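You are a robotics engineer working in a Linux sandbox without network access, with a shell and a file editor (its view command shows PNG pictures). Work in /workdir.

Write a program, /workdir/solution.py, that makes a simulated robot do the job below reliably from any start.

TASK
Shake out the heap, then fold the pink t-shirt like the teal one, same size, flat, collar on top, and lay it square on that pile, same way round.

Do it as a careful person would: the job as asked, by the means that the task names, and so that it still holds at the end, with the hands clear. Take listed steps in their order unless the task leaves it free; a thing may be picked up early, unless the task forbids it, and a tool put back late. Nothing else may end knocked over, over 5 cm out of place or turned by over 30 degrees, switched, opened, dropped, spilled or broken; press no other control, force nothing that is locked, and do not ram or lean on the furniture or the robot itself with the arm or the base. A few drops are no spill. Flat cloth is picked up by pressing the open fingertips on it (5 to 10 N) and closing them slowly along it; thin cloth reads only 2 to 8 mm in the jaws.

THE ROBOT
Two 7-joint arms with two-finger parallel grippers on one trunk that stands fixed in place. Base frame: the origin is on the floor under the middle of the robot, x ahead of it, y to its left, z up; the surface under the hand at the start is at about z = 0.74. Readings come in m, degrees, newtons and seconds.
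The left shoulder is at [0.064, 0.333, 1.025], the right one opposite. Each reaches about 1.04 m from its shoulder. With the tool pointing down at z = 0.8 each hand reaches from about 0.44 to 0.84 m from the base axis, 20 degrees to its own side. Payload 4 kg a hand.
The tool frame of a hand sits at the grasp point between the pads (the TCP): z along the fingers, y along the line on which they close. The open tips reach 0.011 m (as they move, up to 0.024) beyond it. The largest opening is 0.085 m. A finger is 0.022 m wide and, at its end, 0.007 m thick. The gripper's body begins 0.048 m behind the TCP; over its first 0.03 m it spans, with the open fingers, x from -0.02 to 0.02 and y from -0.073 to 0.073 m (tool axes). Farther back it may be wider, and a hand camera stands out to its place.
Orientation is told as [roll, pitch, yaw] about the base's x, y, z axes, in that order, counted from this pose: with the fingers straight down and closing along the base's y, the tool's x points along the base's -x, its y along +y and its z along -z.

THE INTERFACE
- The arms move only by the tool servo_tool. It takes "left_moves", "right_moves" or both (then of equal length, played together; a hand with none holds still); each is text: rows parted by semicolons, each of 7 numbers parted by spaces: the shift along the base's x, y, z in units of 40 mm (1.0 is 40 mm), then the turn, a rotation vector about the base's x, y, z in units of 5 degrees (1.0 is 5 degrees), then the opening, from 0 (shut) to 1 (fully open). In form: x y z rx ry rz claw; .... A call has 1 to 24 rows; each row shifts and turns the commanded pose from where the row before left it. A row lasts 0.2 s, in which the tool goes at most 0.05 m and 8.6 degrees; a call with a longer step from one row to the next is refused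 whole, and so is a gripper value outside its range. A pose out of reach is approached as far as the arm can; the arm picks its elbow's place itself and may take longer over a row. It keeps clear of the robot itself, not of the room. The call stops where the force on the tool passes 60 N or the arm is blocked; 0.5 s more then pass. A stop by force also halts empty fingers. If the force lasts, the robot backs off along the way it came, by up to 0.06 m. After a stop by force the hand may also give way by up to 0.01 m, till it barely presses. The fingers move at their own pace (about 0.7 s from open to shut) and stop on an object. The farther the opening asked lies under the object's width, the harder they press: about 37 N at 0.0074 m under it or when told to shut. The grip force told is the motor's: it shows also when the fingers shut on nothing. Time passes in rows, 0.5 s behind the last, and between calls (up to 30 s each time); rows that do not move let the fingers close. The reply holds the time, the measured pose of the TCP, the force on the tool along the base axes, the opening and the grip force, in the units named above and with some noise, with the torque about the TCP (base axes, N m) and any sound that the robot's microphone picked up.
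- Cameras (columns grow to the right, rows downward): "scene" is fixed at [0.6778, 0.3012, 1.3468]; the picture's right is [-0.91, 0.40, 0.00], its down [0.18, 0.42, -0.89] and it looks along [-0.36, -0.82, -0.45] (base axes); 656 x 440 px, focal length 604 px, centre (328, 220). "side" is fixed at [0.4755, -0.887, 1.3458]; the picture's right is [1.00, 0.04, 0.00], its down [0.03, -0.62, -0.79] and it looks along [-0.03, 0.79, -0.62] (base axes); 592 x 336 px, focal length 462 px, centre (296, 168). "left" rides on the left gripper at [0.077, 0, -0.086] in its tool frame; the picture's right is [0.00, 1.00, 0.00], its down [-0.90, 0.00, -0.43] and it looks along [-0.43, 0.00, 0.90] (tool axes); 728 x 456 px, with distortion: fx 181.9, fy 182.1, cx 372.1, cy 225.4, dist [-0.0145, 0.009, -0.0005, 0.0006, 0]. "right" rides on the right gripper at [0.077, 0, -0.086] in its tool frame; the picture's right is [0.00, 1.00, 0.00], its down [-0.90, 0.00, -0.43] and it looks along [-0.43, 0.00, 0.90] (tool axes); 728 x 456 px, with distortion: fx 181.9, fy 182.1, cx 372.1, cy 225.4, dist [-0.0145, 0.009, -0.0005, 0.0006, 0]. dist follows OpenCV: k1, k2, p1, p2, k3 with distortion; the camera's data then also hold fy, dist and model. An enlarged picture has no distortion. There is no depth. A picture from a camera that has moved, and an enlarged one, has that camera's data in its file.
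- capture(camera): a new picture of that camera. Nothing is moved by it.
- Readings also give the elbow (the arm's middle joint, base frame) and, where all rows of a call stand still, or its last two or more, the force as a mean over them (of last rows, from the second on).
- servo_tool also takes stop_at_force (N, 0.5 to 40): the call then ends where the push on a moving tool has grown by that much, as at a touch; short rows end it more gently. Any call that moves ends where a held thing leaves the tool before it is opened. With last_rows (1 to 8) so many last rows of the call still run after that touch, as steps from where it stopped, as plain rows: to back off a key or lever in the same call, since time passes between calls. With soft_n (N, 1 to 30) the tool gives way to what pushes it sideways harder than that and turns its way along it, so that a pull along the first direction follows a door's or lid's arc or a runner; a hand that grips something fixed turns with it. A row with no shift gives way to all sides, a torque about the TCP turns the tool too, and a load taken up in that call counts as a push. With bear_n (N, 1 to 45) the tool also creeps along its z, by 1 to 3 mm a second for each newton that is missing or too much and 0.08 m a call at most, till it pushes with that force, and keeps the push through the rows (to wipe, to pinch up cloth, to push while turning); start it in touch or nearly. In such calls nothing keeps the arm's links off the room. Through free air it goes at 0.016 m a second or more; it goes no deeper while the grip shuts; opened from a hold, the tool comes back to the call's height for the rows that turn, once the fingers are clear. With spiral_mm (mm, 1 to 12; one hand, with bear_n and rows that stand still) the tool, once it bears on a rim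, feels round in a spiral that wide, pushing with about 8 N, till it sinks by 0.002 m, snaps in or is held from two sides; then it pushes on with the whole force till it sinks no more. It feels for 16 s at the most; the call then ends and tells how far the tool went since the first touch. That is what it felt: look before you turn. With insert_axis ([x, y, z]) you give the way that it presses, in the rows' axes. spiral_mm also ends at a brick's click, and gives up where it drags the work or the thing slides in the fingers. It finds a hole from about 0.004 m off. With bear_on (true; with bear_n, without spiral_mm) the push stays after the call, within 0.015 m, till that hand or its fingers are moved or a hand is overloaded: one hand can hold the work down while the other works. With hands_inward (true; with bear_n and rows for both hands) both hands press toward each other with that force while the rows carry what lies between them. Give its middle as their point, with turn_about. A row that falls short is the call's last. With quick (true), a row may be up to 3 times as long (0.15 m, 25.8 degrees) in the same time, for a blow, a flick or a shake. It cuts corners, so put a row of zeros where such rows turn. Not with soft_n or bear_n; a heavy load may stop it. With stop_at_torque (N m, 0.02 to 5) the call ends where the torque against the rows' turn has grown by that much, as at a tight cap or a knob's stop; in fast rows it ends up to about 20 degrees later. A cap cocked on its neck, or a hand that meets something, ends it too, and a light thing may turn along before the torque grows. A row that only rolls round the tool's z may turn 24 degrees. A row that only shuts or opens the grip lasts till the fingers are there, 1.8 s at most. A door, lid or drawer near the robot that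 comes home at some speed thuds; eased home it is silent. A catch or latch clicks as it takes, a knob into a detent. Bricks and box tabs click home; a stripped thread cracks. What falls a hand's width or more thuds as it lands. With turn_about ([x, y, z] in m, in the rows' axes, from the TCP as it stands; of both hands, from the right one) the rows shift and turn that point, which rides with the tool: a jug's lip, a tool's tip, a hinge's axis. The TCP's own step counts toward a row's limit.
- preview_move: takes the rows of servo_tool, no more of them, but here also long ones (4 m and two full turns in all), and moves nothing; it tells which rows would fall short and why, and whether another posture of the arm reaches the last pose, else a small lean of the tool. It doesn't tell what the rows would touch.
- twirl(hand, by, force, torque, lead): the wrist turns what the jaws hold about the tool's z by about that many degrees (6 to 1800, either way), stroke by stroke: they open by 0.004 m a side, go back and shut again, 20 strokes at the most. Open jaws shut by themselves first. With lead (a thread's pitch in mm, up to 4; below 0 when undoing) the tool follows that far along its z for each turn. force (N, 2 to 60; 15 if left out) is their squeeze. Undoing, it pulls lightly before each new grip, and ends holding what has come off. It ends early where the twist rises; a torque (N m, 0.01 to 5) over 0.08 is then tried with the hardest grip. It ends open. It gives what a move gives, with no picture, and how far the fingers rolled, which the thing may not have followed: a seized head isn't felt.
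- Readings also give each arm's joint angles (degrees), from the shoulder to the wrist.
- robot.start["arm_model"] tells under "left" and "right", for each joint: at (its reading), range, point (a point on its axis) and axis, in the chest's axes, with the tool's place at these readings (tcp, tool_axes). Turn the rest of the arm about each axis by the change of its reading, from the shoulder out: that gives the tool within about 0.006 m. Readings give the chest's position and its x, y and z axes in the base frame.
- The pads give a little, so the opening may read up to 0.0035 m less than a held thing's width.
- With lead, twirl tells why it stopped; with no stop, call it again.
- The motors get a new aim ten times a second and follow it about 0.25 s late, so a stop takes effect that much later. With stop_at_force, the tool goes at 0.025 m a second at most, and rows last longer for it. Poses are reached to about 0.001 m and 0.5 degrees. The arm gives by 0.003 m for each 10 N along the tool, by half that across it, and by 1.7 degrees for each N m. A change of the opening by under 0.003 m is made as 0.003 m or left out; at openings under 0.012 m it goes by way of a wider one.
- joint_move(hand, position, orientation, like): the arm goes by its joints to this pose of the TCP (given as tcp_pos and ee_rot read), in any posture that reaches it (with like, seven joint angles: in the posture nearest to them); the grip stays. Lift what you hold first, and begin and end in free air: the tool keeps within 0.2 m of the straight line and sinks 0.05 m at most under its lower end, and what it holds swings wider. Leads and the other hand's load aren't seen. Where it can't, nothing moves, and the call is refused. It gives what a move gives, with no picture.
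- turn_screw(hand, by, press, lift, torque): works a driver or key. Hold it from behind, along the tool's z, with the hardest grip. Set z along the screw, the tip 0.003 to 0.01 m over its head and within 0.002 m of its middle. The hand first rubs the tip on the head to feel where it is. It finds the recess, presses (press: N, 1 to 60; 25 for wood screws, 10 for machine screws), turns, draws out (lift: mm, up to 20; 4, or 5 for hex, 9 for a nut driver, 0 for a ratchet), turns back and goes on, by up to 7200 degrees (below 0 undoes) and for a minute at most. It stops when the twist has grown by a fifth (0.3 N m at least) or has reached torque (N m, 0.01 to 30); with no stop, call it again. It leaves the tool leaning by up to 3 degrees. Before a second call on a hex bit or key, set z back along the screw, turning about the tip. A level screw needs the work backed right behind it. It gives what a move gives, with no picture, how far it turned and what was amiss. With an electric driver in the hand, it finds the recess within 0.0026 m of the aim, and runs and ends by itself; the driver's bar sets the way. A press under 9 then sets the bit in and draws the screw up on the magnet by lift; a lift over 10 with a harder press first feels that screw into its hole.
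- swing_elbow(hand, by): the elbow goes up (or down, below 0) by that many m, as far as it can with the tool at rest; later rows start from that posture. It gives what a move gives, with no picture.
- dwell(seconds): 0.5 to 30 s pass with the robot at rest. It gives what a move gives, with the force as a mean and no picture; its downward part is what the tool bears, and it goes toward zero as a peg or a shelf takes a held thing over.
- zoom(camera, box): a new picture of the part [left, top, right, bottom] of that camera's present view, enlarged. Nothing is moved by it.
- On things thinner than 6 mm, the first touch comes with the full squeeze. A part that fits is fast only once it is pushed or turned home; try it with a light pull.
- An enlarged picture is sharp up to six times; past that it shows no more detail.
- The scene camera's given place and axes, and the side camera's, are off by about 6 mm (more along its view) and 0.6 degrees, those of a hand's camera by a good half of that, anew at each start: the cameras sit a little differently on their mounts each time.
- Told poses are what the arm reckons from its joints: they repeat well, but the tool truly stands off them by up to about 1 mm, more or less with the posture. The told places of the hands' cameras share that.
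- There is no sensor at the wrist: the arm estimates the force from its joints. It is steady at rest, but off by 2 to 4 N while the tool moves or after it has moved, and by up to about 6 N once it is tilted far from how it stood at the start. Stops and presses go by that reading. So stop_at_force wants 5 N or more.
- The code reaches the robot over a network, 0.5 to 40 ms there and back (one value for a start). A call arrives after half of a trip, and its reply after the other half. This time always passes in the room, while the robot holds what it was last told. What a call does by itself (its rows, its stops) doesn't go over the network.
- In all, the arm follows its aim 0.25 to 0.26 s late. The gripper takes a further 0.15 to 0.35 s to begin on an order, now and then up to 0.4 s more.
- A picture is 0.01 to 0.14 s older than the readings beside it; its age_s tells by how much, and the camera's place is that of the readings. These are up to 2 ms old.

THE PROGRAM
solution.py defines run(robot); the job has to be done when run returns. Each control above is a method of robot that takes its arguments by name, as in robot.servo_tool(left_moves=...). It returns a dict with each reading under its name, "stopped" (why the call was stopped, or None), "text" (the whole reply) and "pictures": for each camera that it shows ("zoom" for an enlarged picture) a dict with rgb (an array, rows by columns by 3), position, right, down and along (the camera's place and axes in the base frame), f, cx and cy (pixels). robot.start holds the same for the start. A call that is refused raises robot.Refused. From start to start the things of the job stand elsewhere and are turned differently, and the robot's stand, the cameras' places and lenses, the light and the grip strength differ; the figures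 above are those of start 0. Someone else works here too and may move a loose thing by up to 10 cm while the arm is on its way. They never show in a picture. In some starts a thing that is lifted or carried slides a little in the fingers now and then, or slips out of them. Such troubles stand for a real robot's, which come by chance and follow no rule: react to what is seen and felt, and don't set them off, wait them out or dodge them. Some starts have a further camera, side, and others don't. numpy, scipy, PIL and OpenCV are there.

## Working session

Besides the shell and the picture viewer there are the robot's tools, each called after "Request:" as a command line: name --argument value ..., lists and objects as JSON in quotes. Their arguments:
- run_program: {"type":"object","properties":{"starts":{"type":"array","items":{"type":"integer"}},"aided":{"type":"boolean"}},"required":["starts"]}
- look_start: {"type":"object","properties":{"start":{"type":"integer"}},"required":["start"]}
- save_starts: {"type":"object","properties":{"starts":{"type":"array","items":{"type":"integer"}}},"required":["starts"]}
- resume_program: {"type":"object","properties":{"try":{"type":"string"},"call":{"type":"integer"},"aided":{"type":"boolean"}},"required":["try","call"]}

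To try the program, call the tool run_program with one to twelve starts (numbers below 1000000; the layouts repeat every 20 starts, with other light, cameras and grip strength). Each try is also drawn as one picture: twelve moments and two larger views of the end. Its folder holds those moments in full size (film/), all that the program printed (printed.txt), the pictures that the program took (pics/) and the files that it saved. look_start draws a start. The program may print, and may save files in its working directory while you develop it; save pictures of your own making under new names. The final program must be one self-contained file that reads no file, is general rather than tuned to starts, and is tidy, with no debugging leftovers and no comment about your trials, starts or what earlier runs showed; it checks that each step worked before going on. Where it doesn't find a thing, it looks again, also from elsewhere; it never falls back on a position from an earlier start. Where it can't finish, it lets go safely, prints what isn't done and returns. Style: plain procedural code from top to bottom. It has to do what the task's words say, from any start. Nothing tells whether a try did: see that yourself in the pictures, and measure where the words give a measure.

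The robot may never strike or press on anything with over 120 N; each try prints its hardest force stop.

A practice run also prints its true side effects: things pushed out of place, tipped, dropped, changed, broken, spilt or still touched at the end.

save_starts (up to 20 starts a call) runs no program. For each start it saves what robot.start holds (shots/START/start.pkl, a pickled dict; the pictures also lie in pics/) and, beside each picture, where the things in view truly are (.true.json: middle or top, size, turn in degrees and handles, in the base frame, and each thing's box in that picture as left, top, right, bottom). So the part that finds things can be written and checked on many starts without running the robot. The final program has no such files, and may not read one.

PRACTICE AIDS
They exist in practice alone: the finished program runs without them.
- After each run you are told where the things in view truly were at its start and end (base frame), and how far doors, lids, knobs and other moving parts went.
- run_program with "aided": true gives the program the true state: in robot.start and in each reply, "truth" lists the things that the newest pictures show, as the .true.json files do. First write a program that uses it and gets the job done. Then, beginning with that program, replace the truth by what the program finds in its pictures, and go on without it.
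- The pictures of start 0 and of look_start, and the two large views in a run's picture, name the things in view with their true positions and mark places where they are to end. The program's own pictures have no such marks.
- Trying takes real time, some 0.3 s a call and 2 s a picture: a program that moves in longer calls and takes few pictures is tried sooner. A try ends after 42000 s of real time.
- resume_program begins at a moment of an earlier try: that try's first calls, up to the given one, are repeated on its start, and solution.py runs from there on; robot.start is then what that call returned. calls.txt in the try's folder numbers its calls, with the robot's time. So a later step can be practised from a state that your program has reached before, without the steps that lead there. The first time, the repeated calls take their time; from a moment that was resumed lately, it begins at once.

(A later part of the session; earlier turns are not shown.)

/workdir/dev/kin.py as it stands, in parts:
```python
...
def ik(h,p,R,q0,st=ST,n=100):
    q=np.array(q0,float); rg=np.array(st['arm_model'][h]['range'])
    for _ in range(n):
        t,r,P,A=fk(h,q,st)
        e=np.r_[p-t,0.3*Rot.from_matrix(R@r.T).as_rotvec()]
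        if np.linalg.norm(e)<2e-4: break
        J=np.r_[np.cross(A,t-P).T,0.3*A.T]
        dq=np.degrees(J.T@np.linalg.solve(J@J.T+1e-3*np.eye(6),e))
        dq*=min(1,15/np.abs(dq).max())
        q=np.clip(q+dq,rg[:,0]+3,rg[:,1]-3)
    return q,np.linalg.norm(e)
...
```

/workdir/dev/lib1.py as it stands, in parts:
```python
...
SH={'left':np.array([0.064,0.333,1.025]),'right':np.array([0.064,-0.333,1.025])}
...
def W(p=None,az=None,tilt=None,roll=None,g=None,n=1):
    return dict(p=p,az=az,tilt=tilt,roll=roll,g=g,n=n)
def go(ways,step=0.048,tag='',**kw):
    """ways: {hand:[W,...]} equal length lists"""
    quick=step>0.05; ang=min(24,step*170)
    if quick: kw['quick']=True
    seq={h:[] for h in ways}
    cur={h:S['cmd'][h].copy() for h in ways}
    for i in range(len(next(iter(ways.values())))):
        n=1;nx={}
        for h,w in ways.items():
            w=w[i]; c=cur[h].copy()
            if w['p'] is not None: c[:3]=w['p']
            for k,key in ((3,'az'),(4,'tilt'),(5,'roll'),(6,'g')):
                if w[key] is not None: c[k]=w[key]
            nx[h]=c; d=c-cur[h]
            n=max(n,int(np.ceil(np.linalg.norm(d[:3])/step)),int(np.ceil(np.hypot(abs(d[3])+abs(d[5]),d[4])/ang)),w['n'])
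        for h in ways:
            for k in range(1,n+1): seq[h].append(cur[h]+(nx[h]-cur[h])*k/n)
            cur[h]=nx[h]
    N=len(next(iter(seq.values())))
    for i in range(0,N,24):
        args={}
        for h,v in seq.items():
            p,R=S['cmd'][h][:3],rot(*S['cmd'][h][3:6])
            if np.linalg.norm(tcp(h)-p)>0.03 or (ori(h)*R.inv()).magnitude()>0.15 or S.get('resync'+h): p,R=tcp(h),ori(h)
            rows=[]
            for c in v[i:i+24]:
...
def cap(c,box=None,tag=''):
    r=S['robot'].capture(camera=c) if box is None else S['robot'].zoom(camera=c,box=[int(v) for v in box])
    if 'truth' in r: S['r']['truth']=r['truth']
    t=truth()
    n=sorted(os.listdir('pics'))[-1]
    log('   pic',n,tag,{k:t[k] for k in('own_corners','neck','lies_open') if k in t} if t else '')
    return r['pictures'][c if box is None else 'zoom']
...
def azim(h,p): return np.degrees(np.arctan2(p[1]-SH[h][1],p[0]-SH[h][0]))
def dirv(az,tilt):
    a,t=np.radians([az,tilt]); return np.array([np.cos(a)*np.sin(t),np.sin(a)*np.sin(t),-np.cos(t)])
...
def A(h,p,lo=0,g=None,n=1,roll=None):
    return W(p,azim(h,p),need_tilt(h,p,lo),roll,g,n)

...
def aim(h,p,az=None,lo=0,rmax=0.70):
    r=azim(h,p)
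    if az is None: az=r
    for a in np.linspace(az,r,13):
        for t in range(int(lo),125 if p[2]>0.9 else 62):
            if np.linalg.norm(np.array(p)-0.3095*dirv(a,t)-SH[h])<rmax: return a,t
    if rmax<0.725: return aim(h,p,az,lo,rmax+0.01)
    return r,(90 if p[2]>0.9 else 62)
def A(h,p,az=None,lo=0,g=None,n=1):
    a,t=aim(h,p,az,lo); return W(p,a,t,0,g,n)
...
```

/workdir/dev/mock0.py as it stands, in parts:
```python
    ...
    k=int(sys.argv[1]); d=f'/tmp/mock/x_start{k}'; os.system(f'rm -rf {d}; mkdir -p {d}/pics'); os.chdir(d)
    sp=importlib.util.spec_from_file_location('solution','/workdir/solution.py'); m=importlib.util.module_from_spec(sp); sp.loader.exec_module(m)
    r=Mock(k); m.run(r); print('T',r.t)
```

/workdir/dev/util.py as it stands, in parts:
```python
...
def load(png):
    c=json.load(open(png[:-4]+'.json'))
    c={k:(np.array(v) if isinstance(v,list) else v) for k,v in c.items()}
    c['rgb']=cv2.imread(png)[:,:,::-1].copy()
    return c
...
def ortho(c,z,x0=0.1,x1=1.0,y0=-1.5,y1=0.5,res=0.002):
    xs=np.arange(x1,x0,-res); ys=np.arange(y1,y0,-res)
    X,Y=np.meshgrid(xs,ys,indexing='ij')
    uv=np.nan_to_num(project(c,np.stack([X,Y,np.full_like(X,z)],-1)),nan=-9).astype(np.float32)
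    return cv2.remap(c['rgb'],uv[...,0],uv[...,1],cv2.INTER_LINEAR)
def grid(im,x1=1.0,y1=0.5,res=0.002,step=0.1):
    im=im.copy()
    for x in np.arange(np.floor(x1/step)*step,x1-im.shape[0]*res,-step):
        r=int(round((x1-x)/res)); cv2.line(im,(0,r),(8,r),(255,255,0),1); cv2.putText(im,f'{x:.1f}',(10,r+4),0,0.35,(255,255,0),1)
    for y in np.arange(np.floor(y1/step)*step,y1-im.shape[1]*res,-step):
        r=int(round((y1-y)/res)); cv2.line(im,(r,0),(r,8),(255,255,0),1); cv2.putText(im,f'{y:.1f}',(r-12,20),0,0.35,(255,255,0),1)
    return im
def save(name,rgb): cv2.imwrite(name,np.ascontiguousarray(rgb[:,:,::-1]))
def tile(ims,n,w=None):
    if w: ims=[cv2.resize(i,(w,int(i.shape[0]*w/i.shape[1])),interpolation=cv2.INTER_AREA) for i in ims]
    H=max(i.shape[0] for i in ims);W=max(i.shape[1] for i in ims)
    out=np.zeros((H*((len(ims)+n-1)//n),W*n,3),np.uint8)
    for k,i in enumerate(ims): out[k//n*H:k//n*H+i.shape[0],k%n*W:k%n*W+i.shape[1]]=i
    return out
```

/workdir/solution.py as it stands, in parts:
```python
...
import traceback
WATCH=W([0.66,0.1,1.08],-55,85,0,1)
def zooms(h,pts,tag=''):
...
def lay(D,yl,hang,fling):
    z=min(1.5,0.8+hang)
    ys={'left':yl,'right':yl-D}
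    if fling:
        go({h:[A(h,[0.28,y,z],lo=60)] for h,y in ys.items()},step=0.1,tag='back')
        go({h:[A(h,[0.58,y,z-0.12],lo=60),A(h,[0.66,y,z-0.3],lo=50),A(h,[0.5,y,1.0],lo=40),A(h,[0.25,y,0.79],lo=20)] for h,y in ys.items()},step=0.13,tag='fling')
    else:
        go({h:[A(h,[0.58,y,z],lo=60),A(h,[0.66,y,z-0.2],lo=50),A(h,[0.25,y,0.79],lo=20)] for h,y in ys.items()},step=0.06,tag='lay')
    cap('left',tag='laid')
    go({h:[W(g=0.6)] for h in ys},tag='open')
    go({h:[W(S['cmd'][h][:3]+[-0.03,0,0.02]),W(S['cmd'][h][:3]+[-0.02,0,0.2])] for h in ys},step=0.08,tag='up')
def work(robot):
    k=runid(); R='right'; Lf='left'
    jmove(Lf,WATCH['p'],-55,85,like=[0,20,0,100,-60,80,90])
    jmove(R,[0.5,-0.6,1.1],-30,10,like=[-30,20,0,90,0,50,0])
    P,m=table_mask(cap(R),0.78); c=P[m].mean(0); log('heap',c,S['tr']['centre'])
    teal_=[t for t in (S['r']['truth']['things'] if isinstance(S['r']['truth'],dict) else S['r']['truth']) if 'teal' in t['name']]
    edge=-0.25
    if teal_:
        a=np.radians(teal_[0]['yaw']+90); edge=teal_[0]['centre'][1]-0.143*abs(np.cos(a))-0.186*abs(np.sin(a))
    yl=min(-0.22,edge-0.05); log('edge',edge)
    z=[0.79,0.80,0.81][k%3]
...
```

```bash
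cd /workdir; python3 - <<'EOF'
s=open('dev/lib1.py').read()
s=s.replace("""            for k in range(1,n+1): seq[h].append(cur[h]+(nx[h]-cur[h])*k/n)
""","""            for k in range(1,n+1): seq[h].append(safe(h,cur[h]+(nx[h]-cur[h])*k/n))
""")
s=s.replace("def go(ways","""def wrist(h,c): return np.linalg.norm(c[:3]-0.3095*dirv(c[3],c[4])-SH[h])
def safe(h,c):
    c=c.copy()
    if c[2]>1.25: c[0]=min(c[0],np.interp(c[2],[1.25,1.29],[0.8,0.59]))
    while wrist(h,c)>0.716 and c[2]>0.83:
        d=c.copy(); d[4]+=1; d[3]+=np.clip(azim(h,c)-c[3],-1,1)
        if wrist(h,d)>wrist(h,c)-2e-4: break
        c=d
    return c
def go(ways""")
s=s.replace("""            if np.linalg.norm(np.array(p)-0.3095*dirv(a,t)-SH[h])<rmax: return a,t
""","""            if np.linalg.norm(np.array(p)-0.3095*dirv(a,t)-SH[h])<rmax:
                if t<=12 or abs(a-r)<=40: return a,t
                break
""")
open('dev/lib1.py','w').write(s)
s=open('solution.py').read()
s=s.replace("A(h,[0.58,y,z-0.12],lo=60),A(h,[0.66,y,z-0.3],lo=50),A(h,[0.5,y,1.0],lo=40),A(h,[0.25,y,0.79],lo=20)","A(h,[0.58,y,z-0.12],lo=60),A(h,[0.66,y,1.14],lo=50),A(h,[0.5,y,0.98],lo=30),A(h,[0.27,y,0.79],lo=10)")
s=s.replace("A(h,[0.66,y,z-0.2],lo=50),A(h,[0.25,y,0.79],lo=20)","A(h,[0.59,y,1.28],lo=55),A(h,[0.66,y,1.2],lo=50),A(h,[0.27,y,0.79],lo=10)")
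open('solution.py','w').write(s)
EOF
for k in 0 1 2 3; do python3 dev/mock0.py $k | cut -c1-150 | tail -12; done
```

```text
begin 05:49:53 /tmp/mock/x_start0
IK left 0.051 w 0.7 [ 0.487 -0.379  0.853] [ 42.  84. -96.  34. -89. -71. 172.]
IK left 0.043 w 0.7 [ 0.487 -0.379  0.788] [ 41.  89. -95.  37. -87. -66. 172.]
IK left 0.042 w 0.7 [ 0.487 -0.379  0.775] [ 41.  90. -94.  37. -87. -65. 172.]
IK left 0.041 w 0.7 [ 0.487 -0.379  0.761] [ 41.  91. -93.  37. -87. -64. 172.]
IK left 0.041 w 0.7 [ 0.487 -0.379  0.761] [ 41.  91. -93.  37. -87. -64. 172.]
end 05:49:54
T 66.37091776003362
begin 05:49:55 /tmp/mock/x_start1
IK left 0.051 w 0.7 [ 0.487 -0.379  0.853] [ 42.  84. -96.  34. -89. -71. 172.]
IK left 0.043 w 0.7 [ 0.487 -0.379  0.788] [ 41.  89. -95.  37. -87. -66. 172.]
IK left 0.042 w 0.7 [ 0.487 -0.379  0.775] [ 41.  90. -94.  37. -87. -65. 172.]
IK left 0.041 w 0.7 [ 0.487 -0.379  0.761] [ 41.  91. -93.  37. -87. -64. 172.]
IK left 0.041 w 0.7 [ 0.487 -0.379  0.761] [ 41.  91. -93.  37. -87. -64. 172.]
IK left 0.041 w 0.7 [ 0.487 -0.379  0.761] [ 41.  91. -93.  37. -87. -64. 172.]
IK left 0.041 w 0.7 [ 0.487 -0.379  0.761] [ 41.  91. -93.  37. -87. -64. 172.]
end 05:49:56
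T 67.84885786282011
begin 05:49:57 /tmp/mock/x_start2
IK left 0.051 w 0.7 [ 0.487 -0.379  0.853] [ 42.  84. -96.  34. -89. -71. 172.]
IK left 0.043 w 0.7 [ 0.487 -0.379  0.788] [ 41.  89. -95.  37. -87. -66. 172.]
IK left 0.042 w 0.7 [ 0.487 -0.379  0.775] [ 41.  90. -94.  37. -87. -65. 172.]
IK left 0.041 w 0.7 [ 0.487 -0.379  0.761] [ 41.  91. -93.  37. -87. -64. 172.]
IK left 0.041 w 0.7 [ 0.487 -0.379  0.761] [ 41.  91. -93.  37. -87. -64. 172.]
end 05:49:58
T 61.4366353319045
begin 05:49:58 /tmp/mock/x_start3
IK left 0.051 w 0.7 [ 0.487 -0.379  0.853] [ 42.  84. -96.  34. -89. -71. 172.]
IK left 0.043 w 0.7 [ 0.487 -0.379  0.788] [ 41.  89. -95.  37. -87. -66. 172.]
IK left 0.042 w 0.7 [ 0.487 -0.379  0.775] [ 41.  90. -94.  37. -87. -65. 172.]
IK left 0.041 w 0.7 [ 0.487 -0.379  0.761] [ 41.  91. -93.  37. -87. -64. 172.]
IK left 0.041 w 0.7 [ 0.487 -0.379  0.761] [ 41.  91. -93.  37. -87. -64. 172.]
IK left 0.041 w 0.7 [ 0.487 -0.379  0.761] [ 41.  91. -93.  37. -87. -64. 172.]
IK left 0.041 w 0.7 [ 0.487 -0.379  0.761] [ 41.  91. -93.  37. -87. -64. 172.]
end 05:50:00
T 62.99915847163866
```

```bash
cd /workdir; python3 - <<'EOF'
s=open('dev/kin.py').read()
s=s.replace("""        if np.linalg.norm(e)<2e-4: break
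""","""        if np.linalg.norm(e)<2e-4 and _>3: break
""")
s=s.replace("""        dq*=min(1,15""","""        if _<3:
            z=np.zeros(7); z[2]=-0.1*q[2]; dq+=z-np.linalg.pinv(J)@J@z
        dq*=min(1,15""")
open('dev/kin.py','w').write(s)
s=open('solution.py').read()
s=s.replace("WATCH=W([0.66,0.1,1.08],-55,85,0,1)","WATCH=W([0.63,0.06,1.15],-50,80,0,1)").replace("WATCH['p'],-55,85,like=[0,20,0,100,-60,80,90]","WATCH['p'],-50,80,like=[5,15,0,110,-70,45,70]")
open('solution.py','w').write(s)
EOF
for k in 0 1 2 3; do python3 dev/mock0.py $k | cut -c1-150 | tail -12; done; head -3 /tmp/mock/x_start3/log.txt
```

```text
begin 05:50:11 /tmp/mock/x_start0
IK left 0.052 w 0.7 [ 0.487 -0.379  0.853] [ 42.  84. -96.  34. -89. -71. 172.]
IK left 0.043 w 0.7 [ 0.487 -0.379  0.788] [ 41.  89. -94.  37. -88. -66. 172.]
IK left 0.042 w 0.7 [ 0.487 -0.379  0.775] [ 41.  90. -93.  37. -88. -65. 172.]
IK left 0.041 w 0.7 [ 0.487 -0.379  0.761] [ 41.  91. -92.  37. -88. -64. 172.]
IK left 0.041 w 0.7 [ 0.487 -0.379  0.761] [ 41.  91. -92.  37. -88. -64. 172.]
IK left 0.006 w 0.72 [ 0.48 -0.25  1.5 ] [  35.   32.  -64.   25. -132.  -62.  172.]
IK left 0.004 w 0.72 [ 0.48 -0.25  1.5 ] [  35.   32.  -66.   25. -130.  -62.  172.]
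end 05:50:14
T 65.75928903451336
begin 05:50:15 /tmp/mock/x_start1
IK left 0.052 w 0.7 [ 0.487 -0.379  0.853] [ 42.  84. -96.  34. -89. -71. 172.]
IK left 0.043 w 0.7 [ 0.487 -0.379  0.788] [ 41.  89. -94.  37. -88. -66. 172.]
IK left 0.042 w 0.7 [ 0.487 -0.379  0.775] [ 41.  90. -93.  37. -88. -65. 172.]
IK left 0.041 w 0.7 [ 0.487 -0.379  0.761] [ 41.  91. -92.  37. -88. -64. 172.]
IK left 0.041 w 0.7 [ 0.487 -0.379  0.761] [ 41.  91. -92.  37. -88. -64. 172.]
IK left 0.041 w 0.7 [ 0.487 -0.379  0.761] [ 41.  91. -92.  37. -88. -64. 172.]
IK left 0.041 w 0.7 [ 0.487 -0.379  0.761] [ 41.  91. -92.  37. -88. -64. 172.]
end 05:50:17
T 67.1706660038989
begin 05:50:18 /tmp/mock/x_start2
IK left 0.052 w 0.7 [ 0.487 -0.379  0.853] [ 42.  84. -96.  34. -89. -71. 172.]
IK left 0.043 w 0.7 [ 0.487 -0.379  0.788] [ 41.  89. -94.  37. -88. -66. 172.]
IK left 0.042 w 0.7 [ 0.487 -0.379  0.775] [ 41.  90. -93.  37. -88. -65. 172.]
IK left 0.041 w 0.7 [ 0.487 -0.379  0.761] [ 41.  91. -92.  37. -88. -64. 172.]
IK left 0.041 w 0.7 [ 0.487 -0.379  0.761] [ 41.  91. -92.  37. -88. -64. 172.]
IK left 0.006 w 0.72 [ 0.48 -0.25  1.5 ] [  35.   32.  -64.   25. -132.  -62.  172.]
IK left 0.004 w 0.72 [ 0.48 -0.25  1.5 ] [  35.   32.  -66.   25. -130.  -62.  172.]
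end 05:50:21
T 60.47056771861836
begin 05:50:21 /tmp/mock/x_start3
IK left 0.052 w 0.7 [ 0.487 -0.379  0.853] [ 42.  84. -96.  34. -89. -71. 172.]
IK left 0.043 w 0.7 [ 0.487 -0.379  0.788] [ 41.  89. -94.  37. -88. -66. 172.]
IK left 0.042 w 0.7 [ 0.487 -0.379  0.775] [ 41.  90. -93.  37. -88. -65. 172.]
IK left 0.041 w 0.7 [ 0.487 -0.379  0.761] [ 41.  91. -92.  37. -88. -64. 172.]
IK left 0.041 w 0.7 [ 0.487 -0.379  0.761] [ 41.  91. -92.  37. -88. -64. 172.]
IK left 0.041 w 0.7 [ 0.487 -0.379  0.761] [ 41.  91. -92.  37. -88. -64. 172.]
IK left 0.041 w 0.7 [ 0.487 -0.379  0.761] [ 41.  91. -92.  37. -88. -64. 172.]
IK left 0.006 w 0.72 [ 0.48 -0.25  1.5 ] [  35.   32.  -64.   25. -132.  -62.  172.]
IK left 0.004 w 0.72 [ 0.48 -0.25  1.5 ] [  35.   32.  -66.   25. -130.  -62.  172.]
end 05:50:23
T 61.99611495622393
[jmove] real 0 sim 0.0 (+0.0)  
     l:[0.63, 0.06, 1.15] [0.0, 80.0, 130.0] F[0, 0, 0] w0.085 g0 q[2, 21, -4, 113, -117, 49, 140]
[jmove] real 0 sim 0.0 (+0.0)  
```

```bash
cd /workdir; python3 - <<'EOF'
s=open('solution.py').read()
s=s.replace("WATCH=W([0.63,0.06,1.15],-50,80,0,1)","WATCH=W([0.57,-0.06,1.18],-38,75,0,1)").replace("WATCH['p'],-50,80,like=[5,15,0,110,-70,45,70]","WATCH['p'],-38,75,like=[38,5,0,110,0,-10,0]")
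open('solution.py','w').write(s)
s=open('dev/lib1.py').read()
s=s.replace("abs(a-r)<=40","abs(a-r)<=(35 if t<30 else 15)")
open('dev/lib1.py','w').write(s)
EOF
for k in 0 1 2 3; do python3 dev/mock0.py $k | cut -c1-150 | tail -12; done; head -3 /tmp/mock/x_start3/log.txt
```

```text
begin 05:50:37 /tmp/mock/x_start0
end 05:50:38
T 61.395533242598106
begin 05:50:39 /tmp/mock/x_start1
end 05:50:40
T 62.90932468811488
begin 05:50:41 /tmp/mock/x_start2
end 05:50:42
T 56.06845982243252
begin 05:50:43 /tmp/mock/x_start3
end 05:50:44
T 57.60881461635162
[jmove] real 0 sim 0.0 (+0.0)  
     l:[0.57, -0.06, 1.18] [0.0, 75.0, 142.0] F[0, 0, 0] w0.085 g0 q[36, 11, -1, 113, 3, -19, -3]
[jmove] real 0 sim 0.0 (+0.0)  
```

Request:
run_program --starts '[0,1,2,3,4,5,6,7,8,9,10,11]' --aided true

```text
start 0: the program ran to its end; ended at 103 s after 79 calls; force stops 1, the hardest at 66 N; side effects: none; picture: runs/005_start0/film.png
truly, at the start (base frame, m): pink t-shirt middle [0.567, -0.441, 0.783], its own corners (two of the hem, then the upper outer ends) [[0.682, -0.456, 0.742], [0.623, -0.431, 0.741], [0.58, -0.311, 0.751], [0.625, -0.389, 0.741]], the middle of its top edge [0.498, -0.409, 0.763], 13% lying open; folded teal t-shirt middle [0.568, -0.032, 0.769], turned -89.0 degrees; folded grey t-shirt middle [0.585, -0.027, 0.749], turned -92.0 degrees
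truly, at the end (base frame, m): pink t-shirt middle [0.287, -0.436, 0.759], its own corners (two of the hem, then the upper outer ends) [[0.371, -0.775, 0.745], [0.469, -0.628, 0.755], [0.262, -0.172, 0.748], [0.209, -0.258, 0.764]], the middle of its top edge [0.341, -0.236, 0.743], 29% lying open; folded teal t-shirt middle [0.568, -0.032, 0.769], turned -89.0 degrees; folded grey t-shirt middle [0.585, -0.027, 0.749], turned -92.0 degrees
truly, parts that move: light switch rocker turns from -7 (shut) to 7 (open) degrees: 7 at the start, 7 to 7 on the way, 7 at the end
begin 05:51:35 /workdir/runs/005_start0
end 06:56:46

start 1: the simulator could not run this start; take another

start 2: the program ran to its end; ended at 99 s after 75 calls; force stops 0; side effects: none; picture: runs/005_start2/film.png
truly, at the start (base frame, m): pink t-shirt middle [0.562, -0.433, 0.781], its own corners (two of the hem, then the upper outer ends) [[0.425, -0.474, 0.742], [0.552, -0.418, 0.741], [0.535, -0.545, 0.743], [0.46, -0.408, 0.741]], the middle of its top edge [0.682, -0.362, 0.749], 13% lying open; folded teal t-shirt middle [0.552, -0.091, 0.769], turned -67.0 degrees; folded grey t-shirt middle [0.562, -0.088, 0.749], turned -70.0 degrees
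truly, at the end (base frame, m): pink t-shirt middle [0.477, -0.514, 0.762], its own corners (two of the hem, then the upper outer ends) [[0.284, -0.638, 0.751], [0.273, -0.433, 0.762], [0.682, -0.522, 0.788], [0.649, -0.605, 0.741]], the middle of its top edge [0.684, -0.526, 0.744], 29% lying open; folded teal t-shirt middle [0.552, -0.091, 0.769], turned -67.0 degrees; folded grey t-shirt middle [0.562, -0.088, 0.749], turned -70.0 degrees
truly, parts that move: light switch rocker turns from -7 (shut) to 7 (open) degrees: 7 at the start, 7 to 7 on the way, 7 at the end
begin 05:52:09 /workdir/runs/005_start2
end 07:07:27

start 3: the program ran to its end; ended at 95 s after 75 calls; force stops 0; side effects: none; picture: runs/005_start3/film.png
truly, at the start (base frame, m): pink t-shirt middle [0.547, -0.435, 0.783], its own corners (two of the hem, then the upper outer ends) [[0.511, -0.545, 0.742], [0.547, -0.492, 0.741], [0.673, -0.472, 0.751], [0.587, -0.501, 0.741]], the middle of its top edge [0.593, -0.373, 0.763], 13% lying open; folded teal t-shirt middle [0.526, -0.01, 0.769], turned -104.0 degrees; folded grey t-shirt middle [0.541, -0.004, 0.749], turned -107.0 degrees
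truly, at the end (base frame, m): pink t-shirt middle [0.551, -0.295, 0.761], its own corners (two of the hem, then the upper outer ends) [[0.771, -0.385, 0.742], [0.802, -0.356, 0.77], [0.38, -0.239, 0.754], [0.361, -0.34, 0.777]], the middle of its top edge [0.579, -0.178, 0.742], 25% lying open; folded teal t-shirt middle [0.526, -0.01, 0.769], turned -104.0 degrees; folded grey t-shirt middle [0.541, -0.004, 0.749], turned -107.0 degrees
truly, parts that move: light switch rocker turns from -7 (shut) to 7 (open) degrees: 7 at the start, 7 to 7 on the way, 7 at the end
begin 05:51:36 /workdir/runs/005_start3
end 07:04:11

start 4: the program ran to its end; ended at 101 s after 73 calls; force stops 0; side effects: none; picture: runs/005_start4/film.png
truly, at the start (base frame, m): pink t-shirt middle [0.563, -0.432, 0.781], its own corners (two of the hem, then the upper outer ends) [[0.469, -0.539, 0.742], [0.547, -0.424, 0.741], [0.6, -0.541, 0.743], [0.464, -0.464, 0.741]], the middle of its top edge [0.628, -0.308, 0.749], 13% lying open; folded teal t-shirt middle [0.497, -0.068, 0.769], turned -70.0 degrees; folded grey t-shirt middle [0.508, -0.062, 0.749], turned -73.0 degrees
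truly, at the end (base frame, m): pink t-shirt middle [0.409, -0.624, 0.761], its own corners (two of the hem, then the upper outer ends) [[0.273, -0.679, 0.801], [0.27, -0.436, 0.755], [0.514, -0.613, 0.755], [0.476, -0.658, 0.741]], the middle of its top edge [0.598, -0.596, 0.765], 23% lying open; folded teal t-shirt middle [0.497, -0.068, 0.769], turned -70.0 degrees; folded grey t-shirt middle [0.508, -0.062, 0.749], turned -73.0 degrees
truly, parts that move: light switch rocker turns from -7 (shut) to 7 (open) degrees: 7 at the start, 7 to 7 on the way, 7 at the end
begin 05:51:37 /workdir/runs/005_start4
end 07:05:45

start 5: the program ran to its end; ended at 115 s after 73 calls; force stops 0; side effects: none; picture: runs/005_start5/film.png
truly, at the start (base frame, m): pink t-shirt middle [0.55, -0.438, 0.783], its own corners (two of the hem, then the upper outer ends) [[0.55, -0.554, 0.742], [0.568, -0.492, 0.741], [0.681, -0.434, 0.751], [0.609, -0.489, 0.741]], the middle of its top edge [0.573, -0.365, 0.763], 13% lying open; folded teal t-shirt middle [0.526, -0.003, 0.769], turned -83.0 degrees; folded grey t-shirt middle [0.54, 0.01, 0.749], turned -86.0 degrees
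truly, at the end (base frame, m): pink t-shirt middle [0.395, -0.446, 0.758], its own corners (two of the hem, then the upper outer ends) [[0.473, -0.537, 0.761], [0.633, -0.523, 0.742], [0.301, -0.529, 0.781], [0.261, -0.207, 0.744]], the middle of its top edge [0.375, -0.381, 0.742], 28% lying open; folded teal t-shirt middle [0.526, -0.003, 0.769], turned -83.0 degrees; folded grey t-shirt middle [0.54, 0.01, 0.749], turned -86.0 degrees
truly, parts that move: light switch rocker turns from -7 (shut) to 7 (open) degrees: 7 at the start, 7 to 7 on the way, 7 at the end
begin 05:52:11 /workdir/runs/005_start5
end 07:06:46

start 6: the program ran to its end; ended at 98 s after 75 calls; force stops 0; side effects: none; picture: runs/005_start6/film.png
truly, at the start (base frame, m): pink t-shirt middle [0.557, -0.432, 0.781], its own corners (two of the hem, then the upper outer ends) [[0.524, -0.293, 0.742], [0.572, -0.423, 0.741], [0.446, -0.398, 0.743], [0.588, -0.332, 0.741]], the middle of its top edge [0.62, -0.556, 0.749], 13% lying open; folded teal t-shirt middle [0.488, 0.023, 0.769], turned -92.0 degrees; folded grey t-shirt middle [0.505, 0.024, 0.749], turned -94.0 degrees
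truly, at the end (base frame, m): pink t-shirt middle [0.346, -0.619, 0.753], its own corners (two of the hem, then the upper outer ends) [[0.526, -0.534, 0.742], [0.266, -0.231, 0.742], [0.272, -0.771, 0.776], [0.388, -0.786, 0.741]], the middle of its top edge [0.55, -0.811, 0.742], 35% lying open; folded teal t-shirt middle [0.488, 0.023, 0.769], turned -92.0 degrees; folded grey t-shirt middle [0.505, 0.024, 0.749], turned -94.0 degrees
truly, parts that move: light switch rocker turns from -7 (shut) to 7 (open) degrees: 7 at the start, 7 to 7 on the way, 7 at the end
begin 05:51:33 /workdir/runs/005_start6
end 06:59:55

start 7: the program ran to its end; ended at 96 s after 75 calls; force stops 0; side effects: none; picture: runs/005_start7/film.png
truly, at the start (base frame, m): pink t-shirt middle [0.568, -0.419, 0.783], its own corners (two of the hem, then the upper outer ends) [[0.535, -0.308, 0.742], [0.535, -0.372, 0.741], [0.443, -0.46, 0.751], [0.497, -0.387, 0.741]], the middle of its top edge [0.566, -0.496, 0.763], 13% lying open; folded teal t-shirt middle [0.425, -0.076, 0.769], turned -94.0 degrees; folded grey t-shirt middle [0.442, -0.078, 0.749], turned -96.0 degrees
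truly, at the end (base frame, m): pink t-shirt middle [0.408, -0.45, 0.753], its own corners (two of the hem, then the upper outer ends) [[0.676, -0.272, 0.742], [0.43, -0.612, 0.742], [0.274, -0.714, 0.778], [0.261, -0.273, 0.779]], the middle of its top edge [0.311, -0.345, 0.766], 44% lying open; folded teal t-shirt middle [0.425, -0.076, 0.769], turned -94.0 degrees; folded grey t-shirt middle [0.442, -0.078, 0.749], turned -96.0 degrees
truly, parts that move: light switch rocker turns from -7 (shut) to 7 (open) degrees: 7 at the start, 7 to 7 on the way, 7 at the end
begin 05:52:07 /workdir/runs/005_start7
end 07:01:53

start 8: the program ran to its end; ended at 118 s after 83 calls; force stops 1, the hardest at 66 N; side effects: none; picture: runs/005_start8/film.png
truly, at the start (base frame, m): pink t-shirt middle [0.574, -0.429, 0.783], its own corners (two of the hem, then the upper outer ends) [[0.643, -0.337, 0.742], [0.592, -0.375, 0.741], [0.466, -0.354, 0.751], [0.557, -0.354, 0.741]], the middle of its top edge [0.511, -0.474, 0.763], 13% lying open; folded teal t-shirt middle [0.485, -0.056, 0.769], turned -84.0 degrees; folded grey t-shirt middle [0.5, -0.045, 0.749], turned -87.0 degrees
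truly, at the end (base frame, m): pink t-shirt middle [0.501, -0.786, 0.767], its own corners (two of the hem, then the upper outer ends) [[0.407, -0.814, 0.779], [0.278, -0.782, 0.763], [0.646, -0.866, 0.745], [0.703, -0.765, 0.754]], the middle of its top edge [0.575, -0.804, 0.742], 20% lying open; folded teal t-shirt middle [0.485, -0.056, 0.769], turned -84.0 degrees; folded grey t-shirt middle [0.5, -0.045, 0.749], turned -87.0 degrees
truly, parts that move: light switch rocker turns from -7 (shut) to 7 (open) degrees: 7 at the start, 7 to 7 on the way, 7 at the end
begin 05:51:36 /workdir/runs/005_start8
end 06:57:38

start 9: the program ran to its end; ended at 105 s after 73 calls; force stops 0; side effects: none; picture: runs/005_start9/film.png
truly, at the start (base frame, m): pink t-shirt middle [0.557, -0.443, 0.783], its own corners (two of the hem, then the upper outer ends) [[0.625, -0.536, 0.742], [0.603, -0.476, 0.741], [0.66, -0.362, 0.751], [0.634, -0.449, 0.741]], the middle of its top edge [0.532, -0.37, 0.763], 13% lying open; folded teal t-shirt middle [0.55, -0.046, 0.769], turned -103.0 degrees; folded grey t-shirt middle [0.565, -0.041, 0.749], turned -106.0 degrees
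truly, at the end (base frame, m): pink t-shirt middle [0.4, -0.606, 0.75], its own corners (two of the hem, then the upper outer ends) [[0.538, -0.47, 0.742], [0.599, -0.87, 0.744], [0.281, -0.807, 0.764], [0.266, -0.243, 0.755]], the middle of its top edge [0.473, -0.555, 0.746], 51% lying open; folded teal t-shirt middle [0.55, -0.046, 0.769], turned -103.0 degrees; folded grey t-shirt middle [0.565, -0.041, 0.749], turned -106.0 degrees
truly, parts that move: light switch rocker turns from -7 (shut) to 7 (open) degrees: 7 at the start, 7 to 7 on the way, 7 at the end
begin 05:52:12 /workdir/runs/005_start9
end 07:04:22

start 10: the program ran to its end; ended at 103 s after 75 calls; force stops 0; side effects: none; picture: runs/005_start10/film.png
truly, at the start (base frame, m): pink t-shirt middle [0.559, -0.434, 0.781], its own corners (two of the hem, then the upper outer ends) [[0.429, -0.376, 0.742], [0.561, -0.416, 0.741], [0.466, -0.501, 0.743], [0.499, -0.348, 0.741]], the middle of its top edge [0.697, -0.458, 0.749], 13% lying open; folded teal t-shirt middle [0.539, -0.011, 0.769], turned -78.0 degrees; folded grey t-shirt middle [0.551, 0.002, 0.749], turned -80.0 degrees
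truly, at the end (base frame, m): pink t-shirt middle [0.513, -0.489, 0.753], its own corners (two of the hem, then the upper outer ends) [[0.242, -0.614, 0.761], [0.236, -0.361, 0.742], [0.658, -0.317, 0.741], [0.568, -0.471, 0.741]], the middle of its top edge [0.709, -0.555, 0.742], 49% lying open; folded teal t-shirt middle [0.539, -0.011, 0.769], turned -78.0 degrees; folded grey t-shirt middle [0.551, 0.002, 0.749], turned -80.0 degrees
truly, parts that move: light switch rocker turns from -7 (shut) to 7 (open) degrees: 7 at the start, 7 to 7 on the way, 7 at the end
begin 05:52:11 /workdir/runs/005_start10
end 07:02:41

start 11: the program ran to its end; ended at 102 s after 75 calls; force stops 0; side effects: none; picture: runs/005_start11/film.png
truly, at the start (base frame, m): pink t-shirt middle [0.566, -0.442, 0.783], its own corners (two of the hem, then the upper outer ends) [[0.678, -0.472, 0.742], [0.622, -0.439, 0.741], [0.595, -0.314, 0.751], [0.629, -0.398, 0.741]], the middle of its top edge [0.501, -0.401, 0.763], 13% lying open; folded teal t-shirt middle [0.485, -0.059, 0.769], turned -78.0 degrees; folded grey t-shirt middle [0.498, -0.047, 0.749], turned -80.0 degrees
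truly, at the end (base frame, m): pink t-shirt middle [0.414, -0.367, 0.753], its own corners (two of the hem, then the upper outer ends) [[0.648, -0.372, 0.742], [0.605, -0.449, 0.742], [0.278, -0.653, 0.767], [0.282, -0.234, 0.768]], the middle of its top edge [0.404, -0.321, 0.775], 45% lying open; folded teal t-shirt middle [0.485, -0.059, 0.769], turned -78.0 degrees; folded grey t-shirt middle [0.498, -0.047, 0.749], turned -80.0 degrees
truly, parts that move: light switch rocker turns from -7 (shut) to 7 (open) degrees: 7 at the start, 7 to 7 on the way, 7 at the end
begin 05:52:08 /workdir/runs/005_start11
end 07:06:43
```

```bash
cd /workdir; cat >> dev/util.py <<'EOF'
import re,ast,os
def pics(run):
    out=[]
    for l in open(run+'/log.txt'):
        m=re.match(r"\s+pic (\S+) (.*?) ?(\{.*\})?\s*$",l)
        if m: out.append((run+'/pics/'+m[1],m[2].strip(),ast.literal_eval(m[3]) if m[3] else None))
    return out
def marks(im,t,x1,y1,res):
    if not t: return im
    for p,n in zip(t['own_corners']+[t['neck']],['H1','H2','S1','S2','N']):
        c=(int((y1-p[1])/res),int((x1-p[0])/res)); cv2.circle(im,c,2,(0,0,255),-1); cv2.putText(im,n,(c[0]+3,c[1]-3),0,0.38,(0,0,160),1)
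    return im
def label(im,s):
    im=im.copy(); cv2.putText(im,s,(3,im.shape[0]-5),0,0.45,(255,255,255),1); return im
EOF
cd dev; python3 -c "
from util import *
ims=[]
for s in [0,2,3,4,5,6,7,8,9,10,11]:
    L=pics(f'../runs/005_start{s}')
    for tag in ['bundle','diag','final']:
        f,_,t=[p for p in L if p[1]==tag and 'right' in p[0]][0]
        im=ortho(load(f),0.746,0.15,0.95,-1.2,-0.1,0.0042); ims.append(label(marks(im,t,0.95,-0.1,0.0042),f'{s} {tag}'))
save('../view/a.png',tile(ims,6))
"; grep -hE "^L1|^L2|MISSED|low" ../runs/005_start*/log.txt | cut -c1-70 | paste - - - - | sed 's/  */ /g' | cut -c1-220
```

```text
 low [ 0.572 -0.601 1.104] truth [ 0.601 -0.763 1.032]	L1 0.3144444444444443	 low [ 0.552 -0.42 1.073] truth [ 0.563 -0.498 1.05 ]	L2 0.6474
MISSED ['left', 'right']	 low [ 0.597 -0.602 1.079] truth [ 0.424 -0.793 1.091]	L1 0.33933333333333326	 low [ 0.555 -0.42 1.038] truth [ 0.559 -0.552 0.958]
L2 0.6830769230769238	 low [ 0.525 -0.602 0.935] truth [ 0.446 -0.665 0.919]	L1 0.4817333333333337	 low [ 0.53 -0.42 0.995] truth [ 0.5 -0.455 0.977]
L2 0.7225000000000006	 low [ 0.521 -0.6 0.941] truth [ 0.502 -0.705 0.866]	L1 0.47866666666666713	 low [ 0.545 -0.421 1.074] truth [ 0.592 -0.405 1.105]
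L2 0.6460000000000008	 low [ 0.538 -0.6 0.97 ] truth [ 0.559 -0.608 1.027]	L1 0.4513333333333336	 low [ 0.482 -0.42 1.018] truth [ 0.482 -0.449 0.989]
L2 0.7027692307692315	 low [ 0.504 -0.602 1.049] truth [ 0.452 -0.792 1.015]	L1 0.3699999999999999	 low [ 0.502 -0.421 1.065] truth [ 0.635 -0.387 1.143]
L2 0.6549333333333343	 low [ 0.53 -0.6 1.021] truth [ 0.606 -0.569 1.048]	L1 0.39926530612245026	 low [ 0.459 -0.42 0.962] truth [ 0.457 -0.419 0.951]
L2 0.7586666666666674	 low [ 0.499 -0.6 0.831] truth [ 0.535 -0.579 0.839]	L1 0.5873333333333335	 low [ 0.492 -0.42 0.894] truth [ 0.634 -0.38 0.966]
L2 0.8260000000000006	 low [ 0.523 -0.602 1.032] truth [ 0.477 -0.737 1.061]	L1 0.3866206896551725	 low [ 0.562 -0.421 1.013] truth [ 0.588 -0.409 1.02 ]
L2 0.7062222222222236	 low [ 0.573 -0.6 0.957] truth [ 0.563 -0.613 0.947]	L1 0.46200000000000085	 low [ 0.518 -0.42 0.978] truth [ 0.584 -0.491 0.956]
L2 0.7424888888888892	 low [ 0.541 -0.602 1.04 ] truth [ 0.57 -0.59 1.012]	L1 0.3784000000000005	 low [ 0.533 -0.421 1.058] truth [ 0.591 -0.341 1.15 ]
L2 0.5700000000000001	MISSED ['left']	MISSED ['left', 'right']	 low [ 0.505 -0.6 0.866] truth [ 0.494 -0.678 0.795]
L1 0.5549333333333338	 low [ 0.471 -0.421 1.029] truth [ 0.463 -0.431 1.025]	L2 0.691333333333334	
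```

View /workdir/view/a.png

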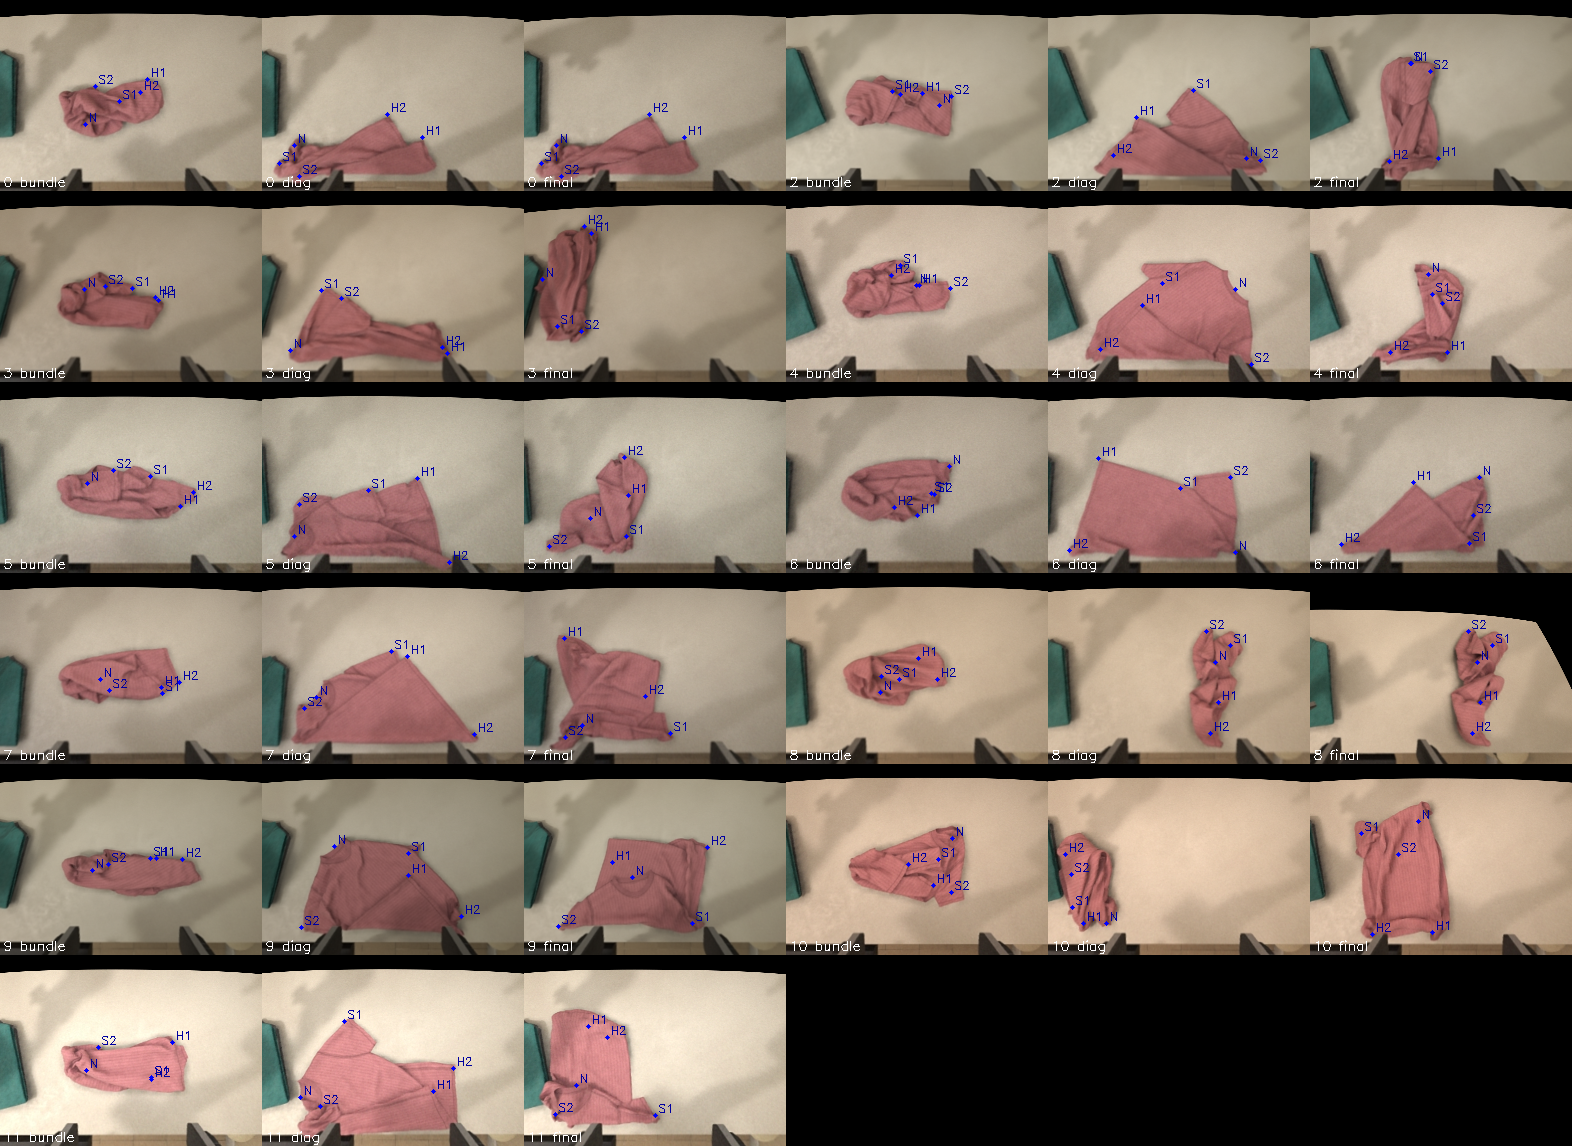

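```bash
cd /workdir/dev; python3 -c "
from util import *
ims=[]
for s,tag in [(9,'diag'),(4,'diag'),(6,'diag'),(11,'diag'),(9,'final'),(10,'final')]:
    L=pics(f'../runs/005_start{s}')
    f,_,t=[p for p in L if p[1]==tag and 'zoom' in p[0]][-3]
    im=ortho(load(f),0.744,0.2,0.84,-0.98,-0.18,0.0015); ims.append(label(grid(marks(im,t,0.84,-0.18,0.0015),0.84,-0.18,0.0015),f'{s} {tag}'))
    print(s,t)
save('../view/a.png',tile(ims,3))
"
```

```text
9 {'own_corners': [[0.481, -0.716, 0.758], [0.311, -0.938, 0.749], [0.575, -0.717, 0.741], [0.265, -0.265, 0.746]], 'neck': [0.605, -0.405, 0.742], 'lies_open': 0.61}
4 {'own_corners': [[0.469, -0.495, 0.755], [0.284, -0.319, 0.742], [0.562, -0.581, 0.741], [0.221, -0.956, 0.758]], 'neck': [0.536, -0.888, 0.742], 'lies_open': 0.64}
6 {'own_corners': [[0.627, -0.314, 0.742], [0.242, -0.189, 0.746], [0.504, -0.657, 0.741], [0.55, -0.867, 0.747]], 'neck': [0.235, -0.886, 0.768], 'lies_open': 0.64}
11 {'own_corners': [[0.376, -0.819, 0.753], [0.475, -0.906, 0.753], [0.671, -0.448, 0.748], [0.314, -0.344, 0.768]], 'neck': [0.351, -0.261, 0.752], 'lies_open': 0.63}
9 {'own_corners': [[0.538, -0.47, 0.742], [0.599, -0.87, 0.744], [0.281, -0.807, 0.764], [0.266, -0.243, 0.755]], 'neck': [0.473, -0.555, 0.746], 'lies_open': 0.51}
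10 {'own_corners': [[0.242, -0.614, 0.761], [0.236, -0.361, 0.742], [0.658, -0.317, 0.741], [0.568, -0.471, 0.741]], 'neck': [0.709, -0.555, 0.742], 'lies_open': 0.49}
```

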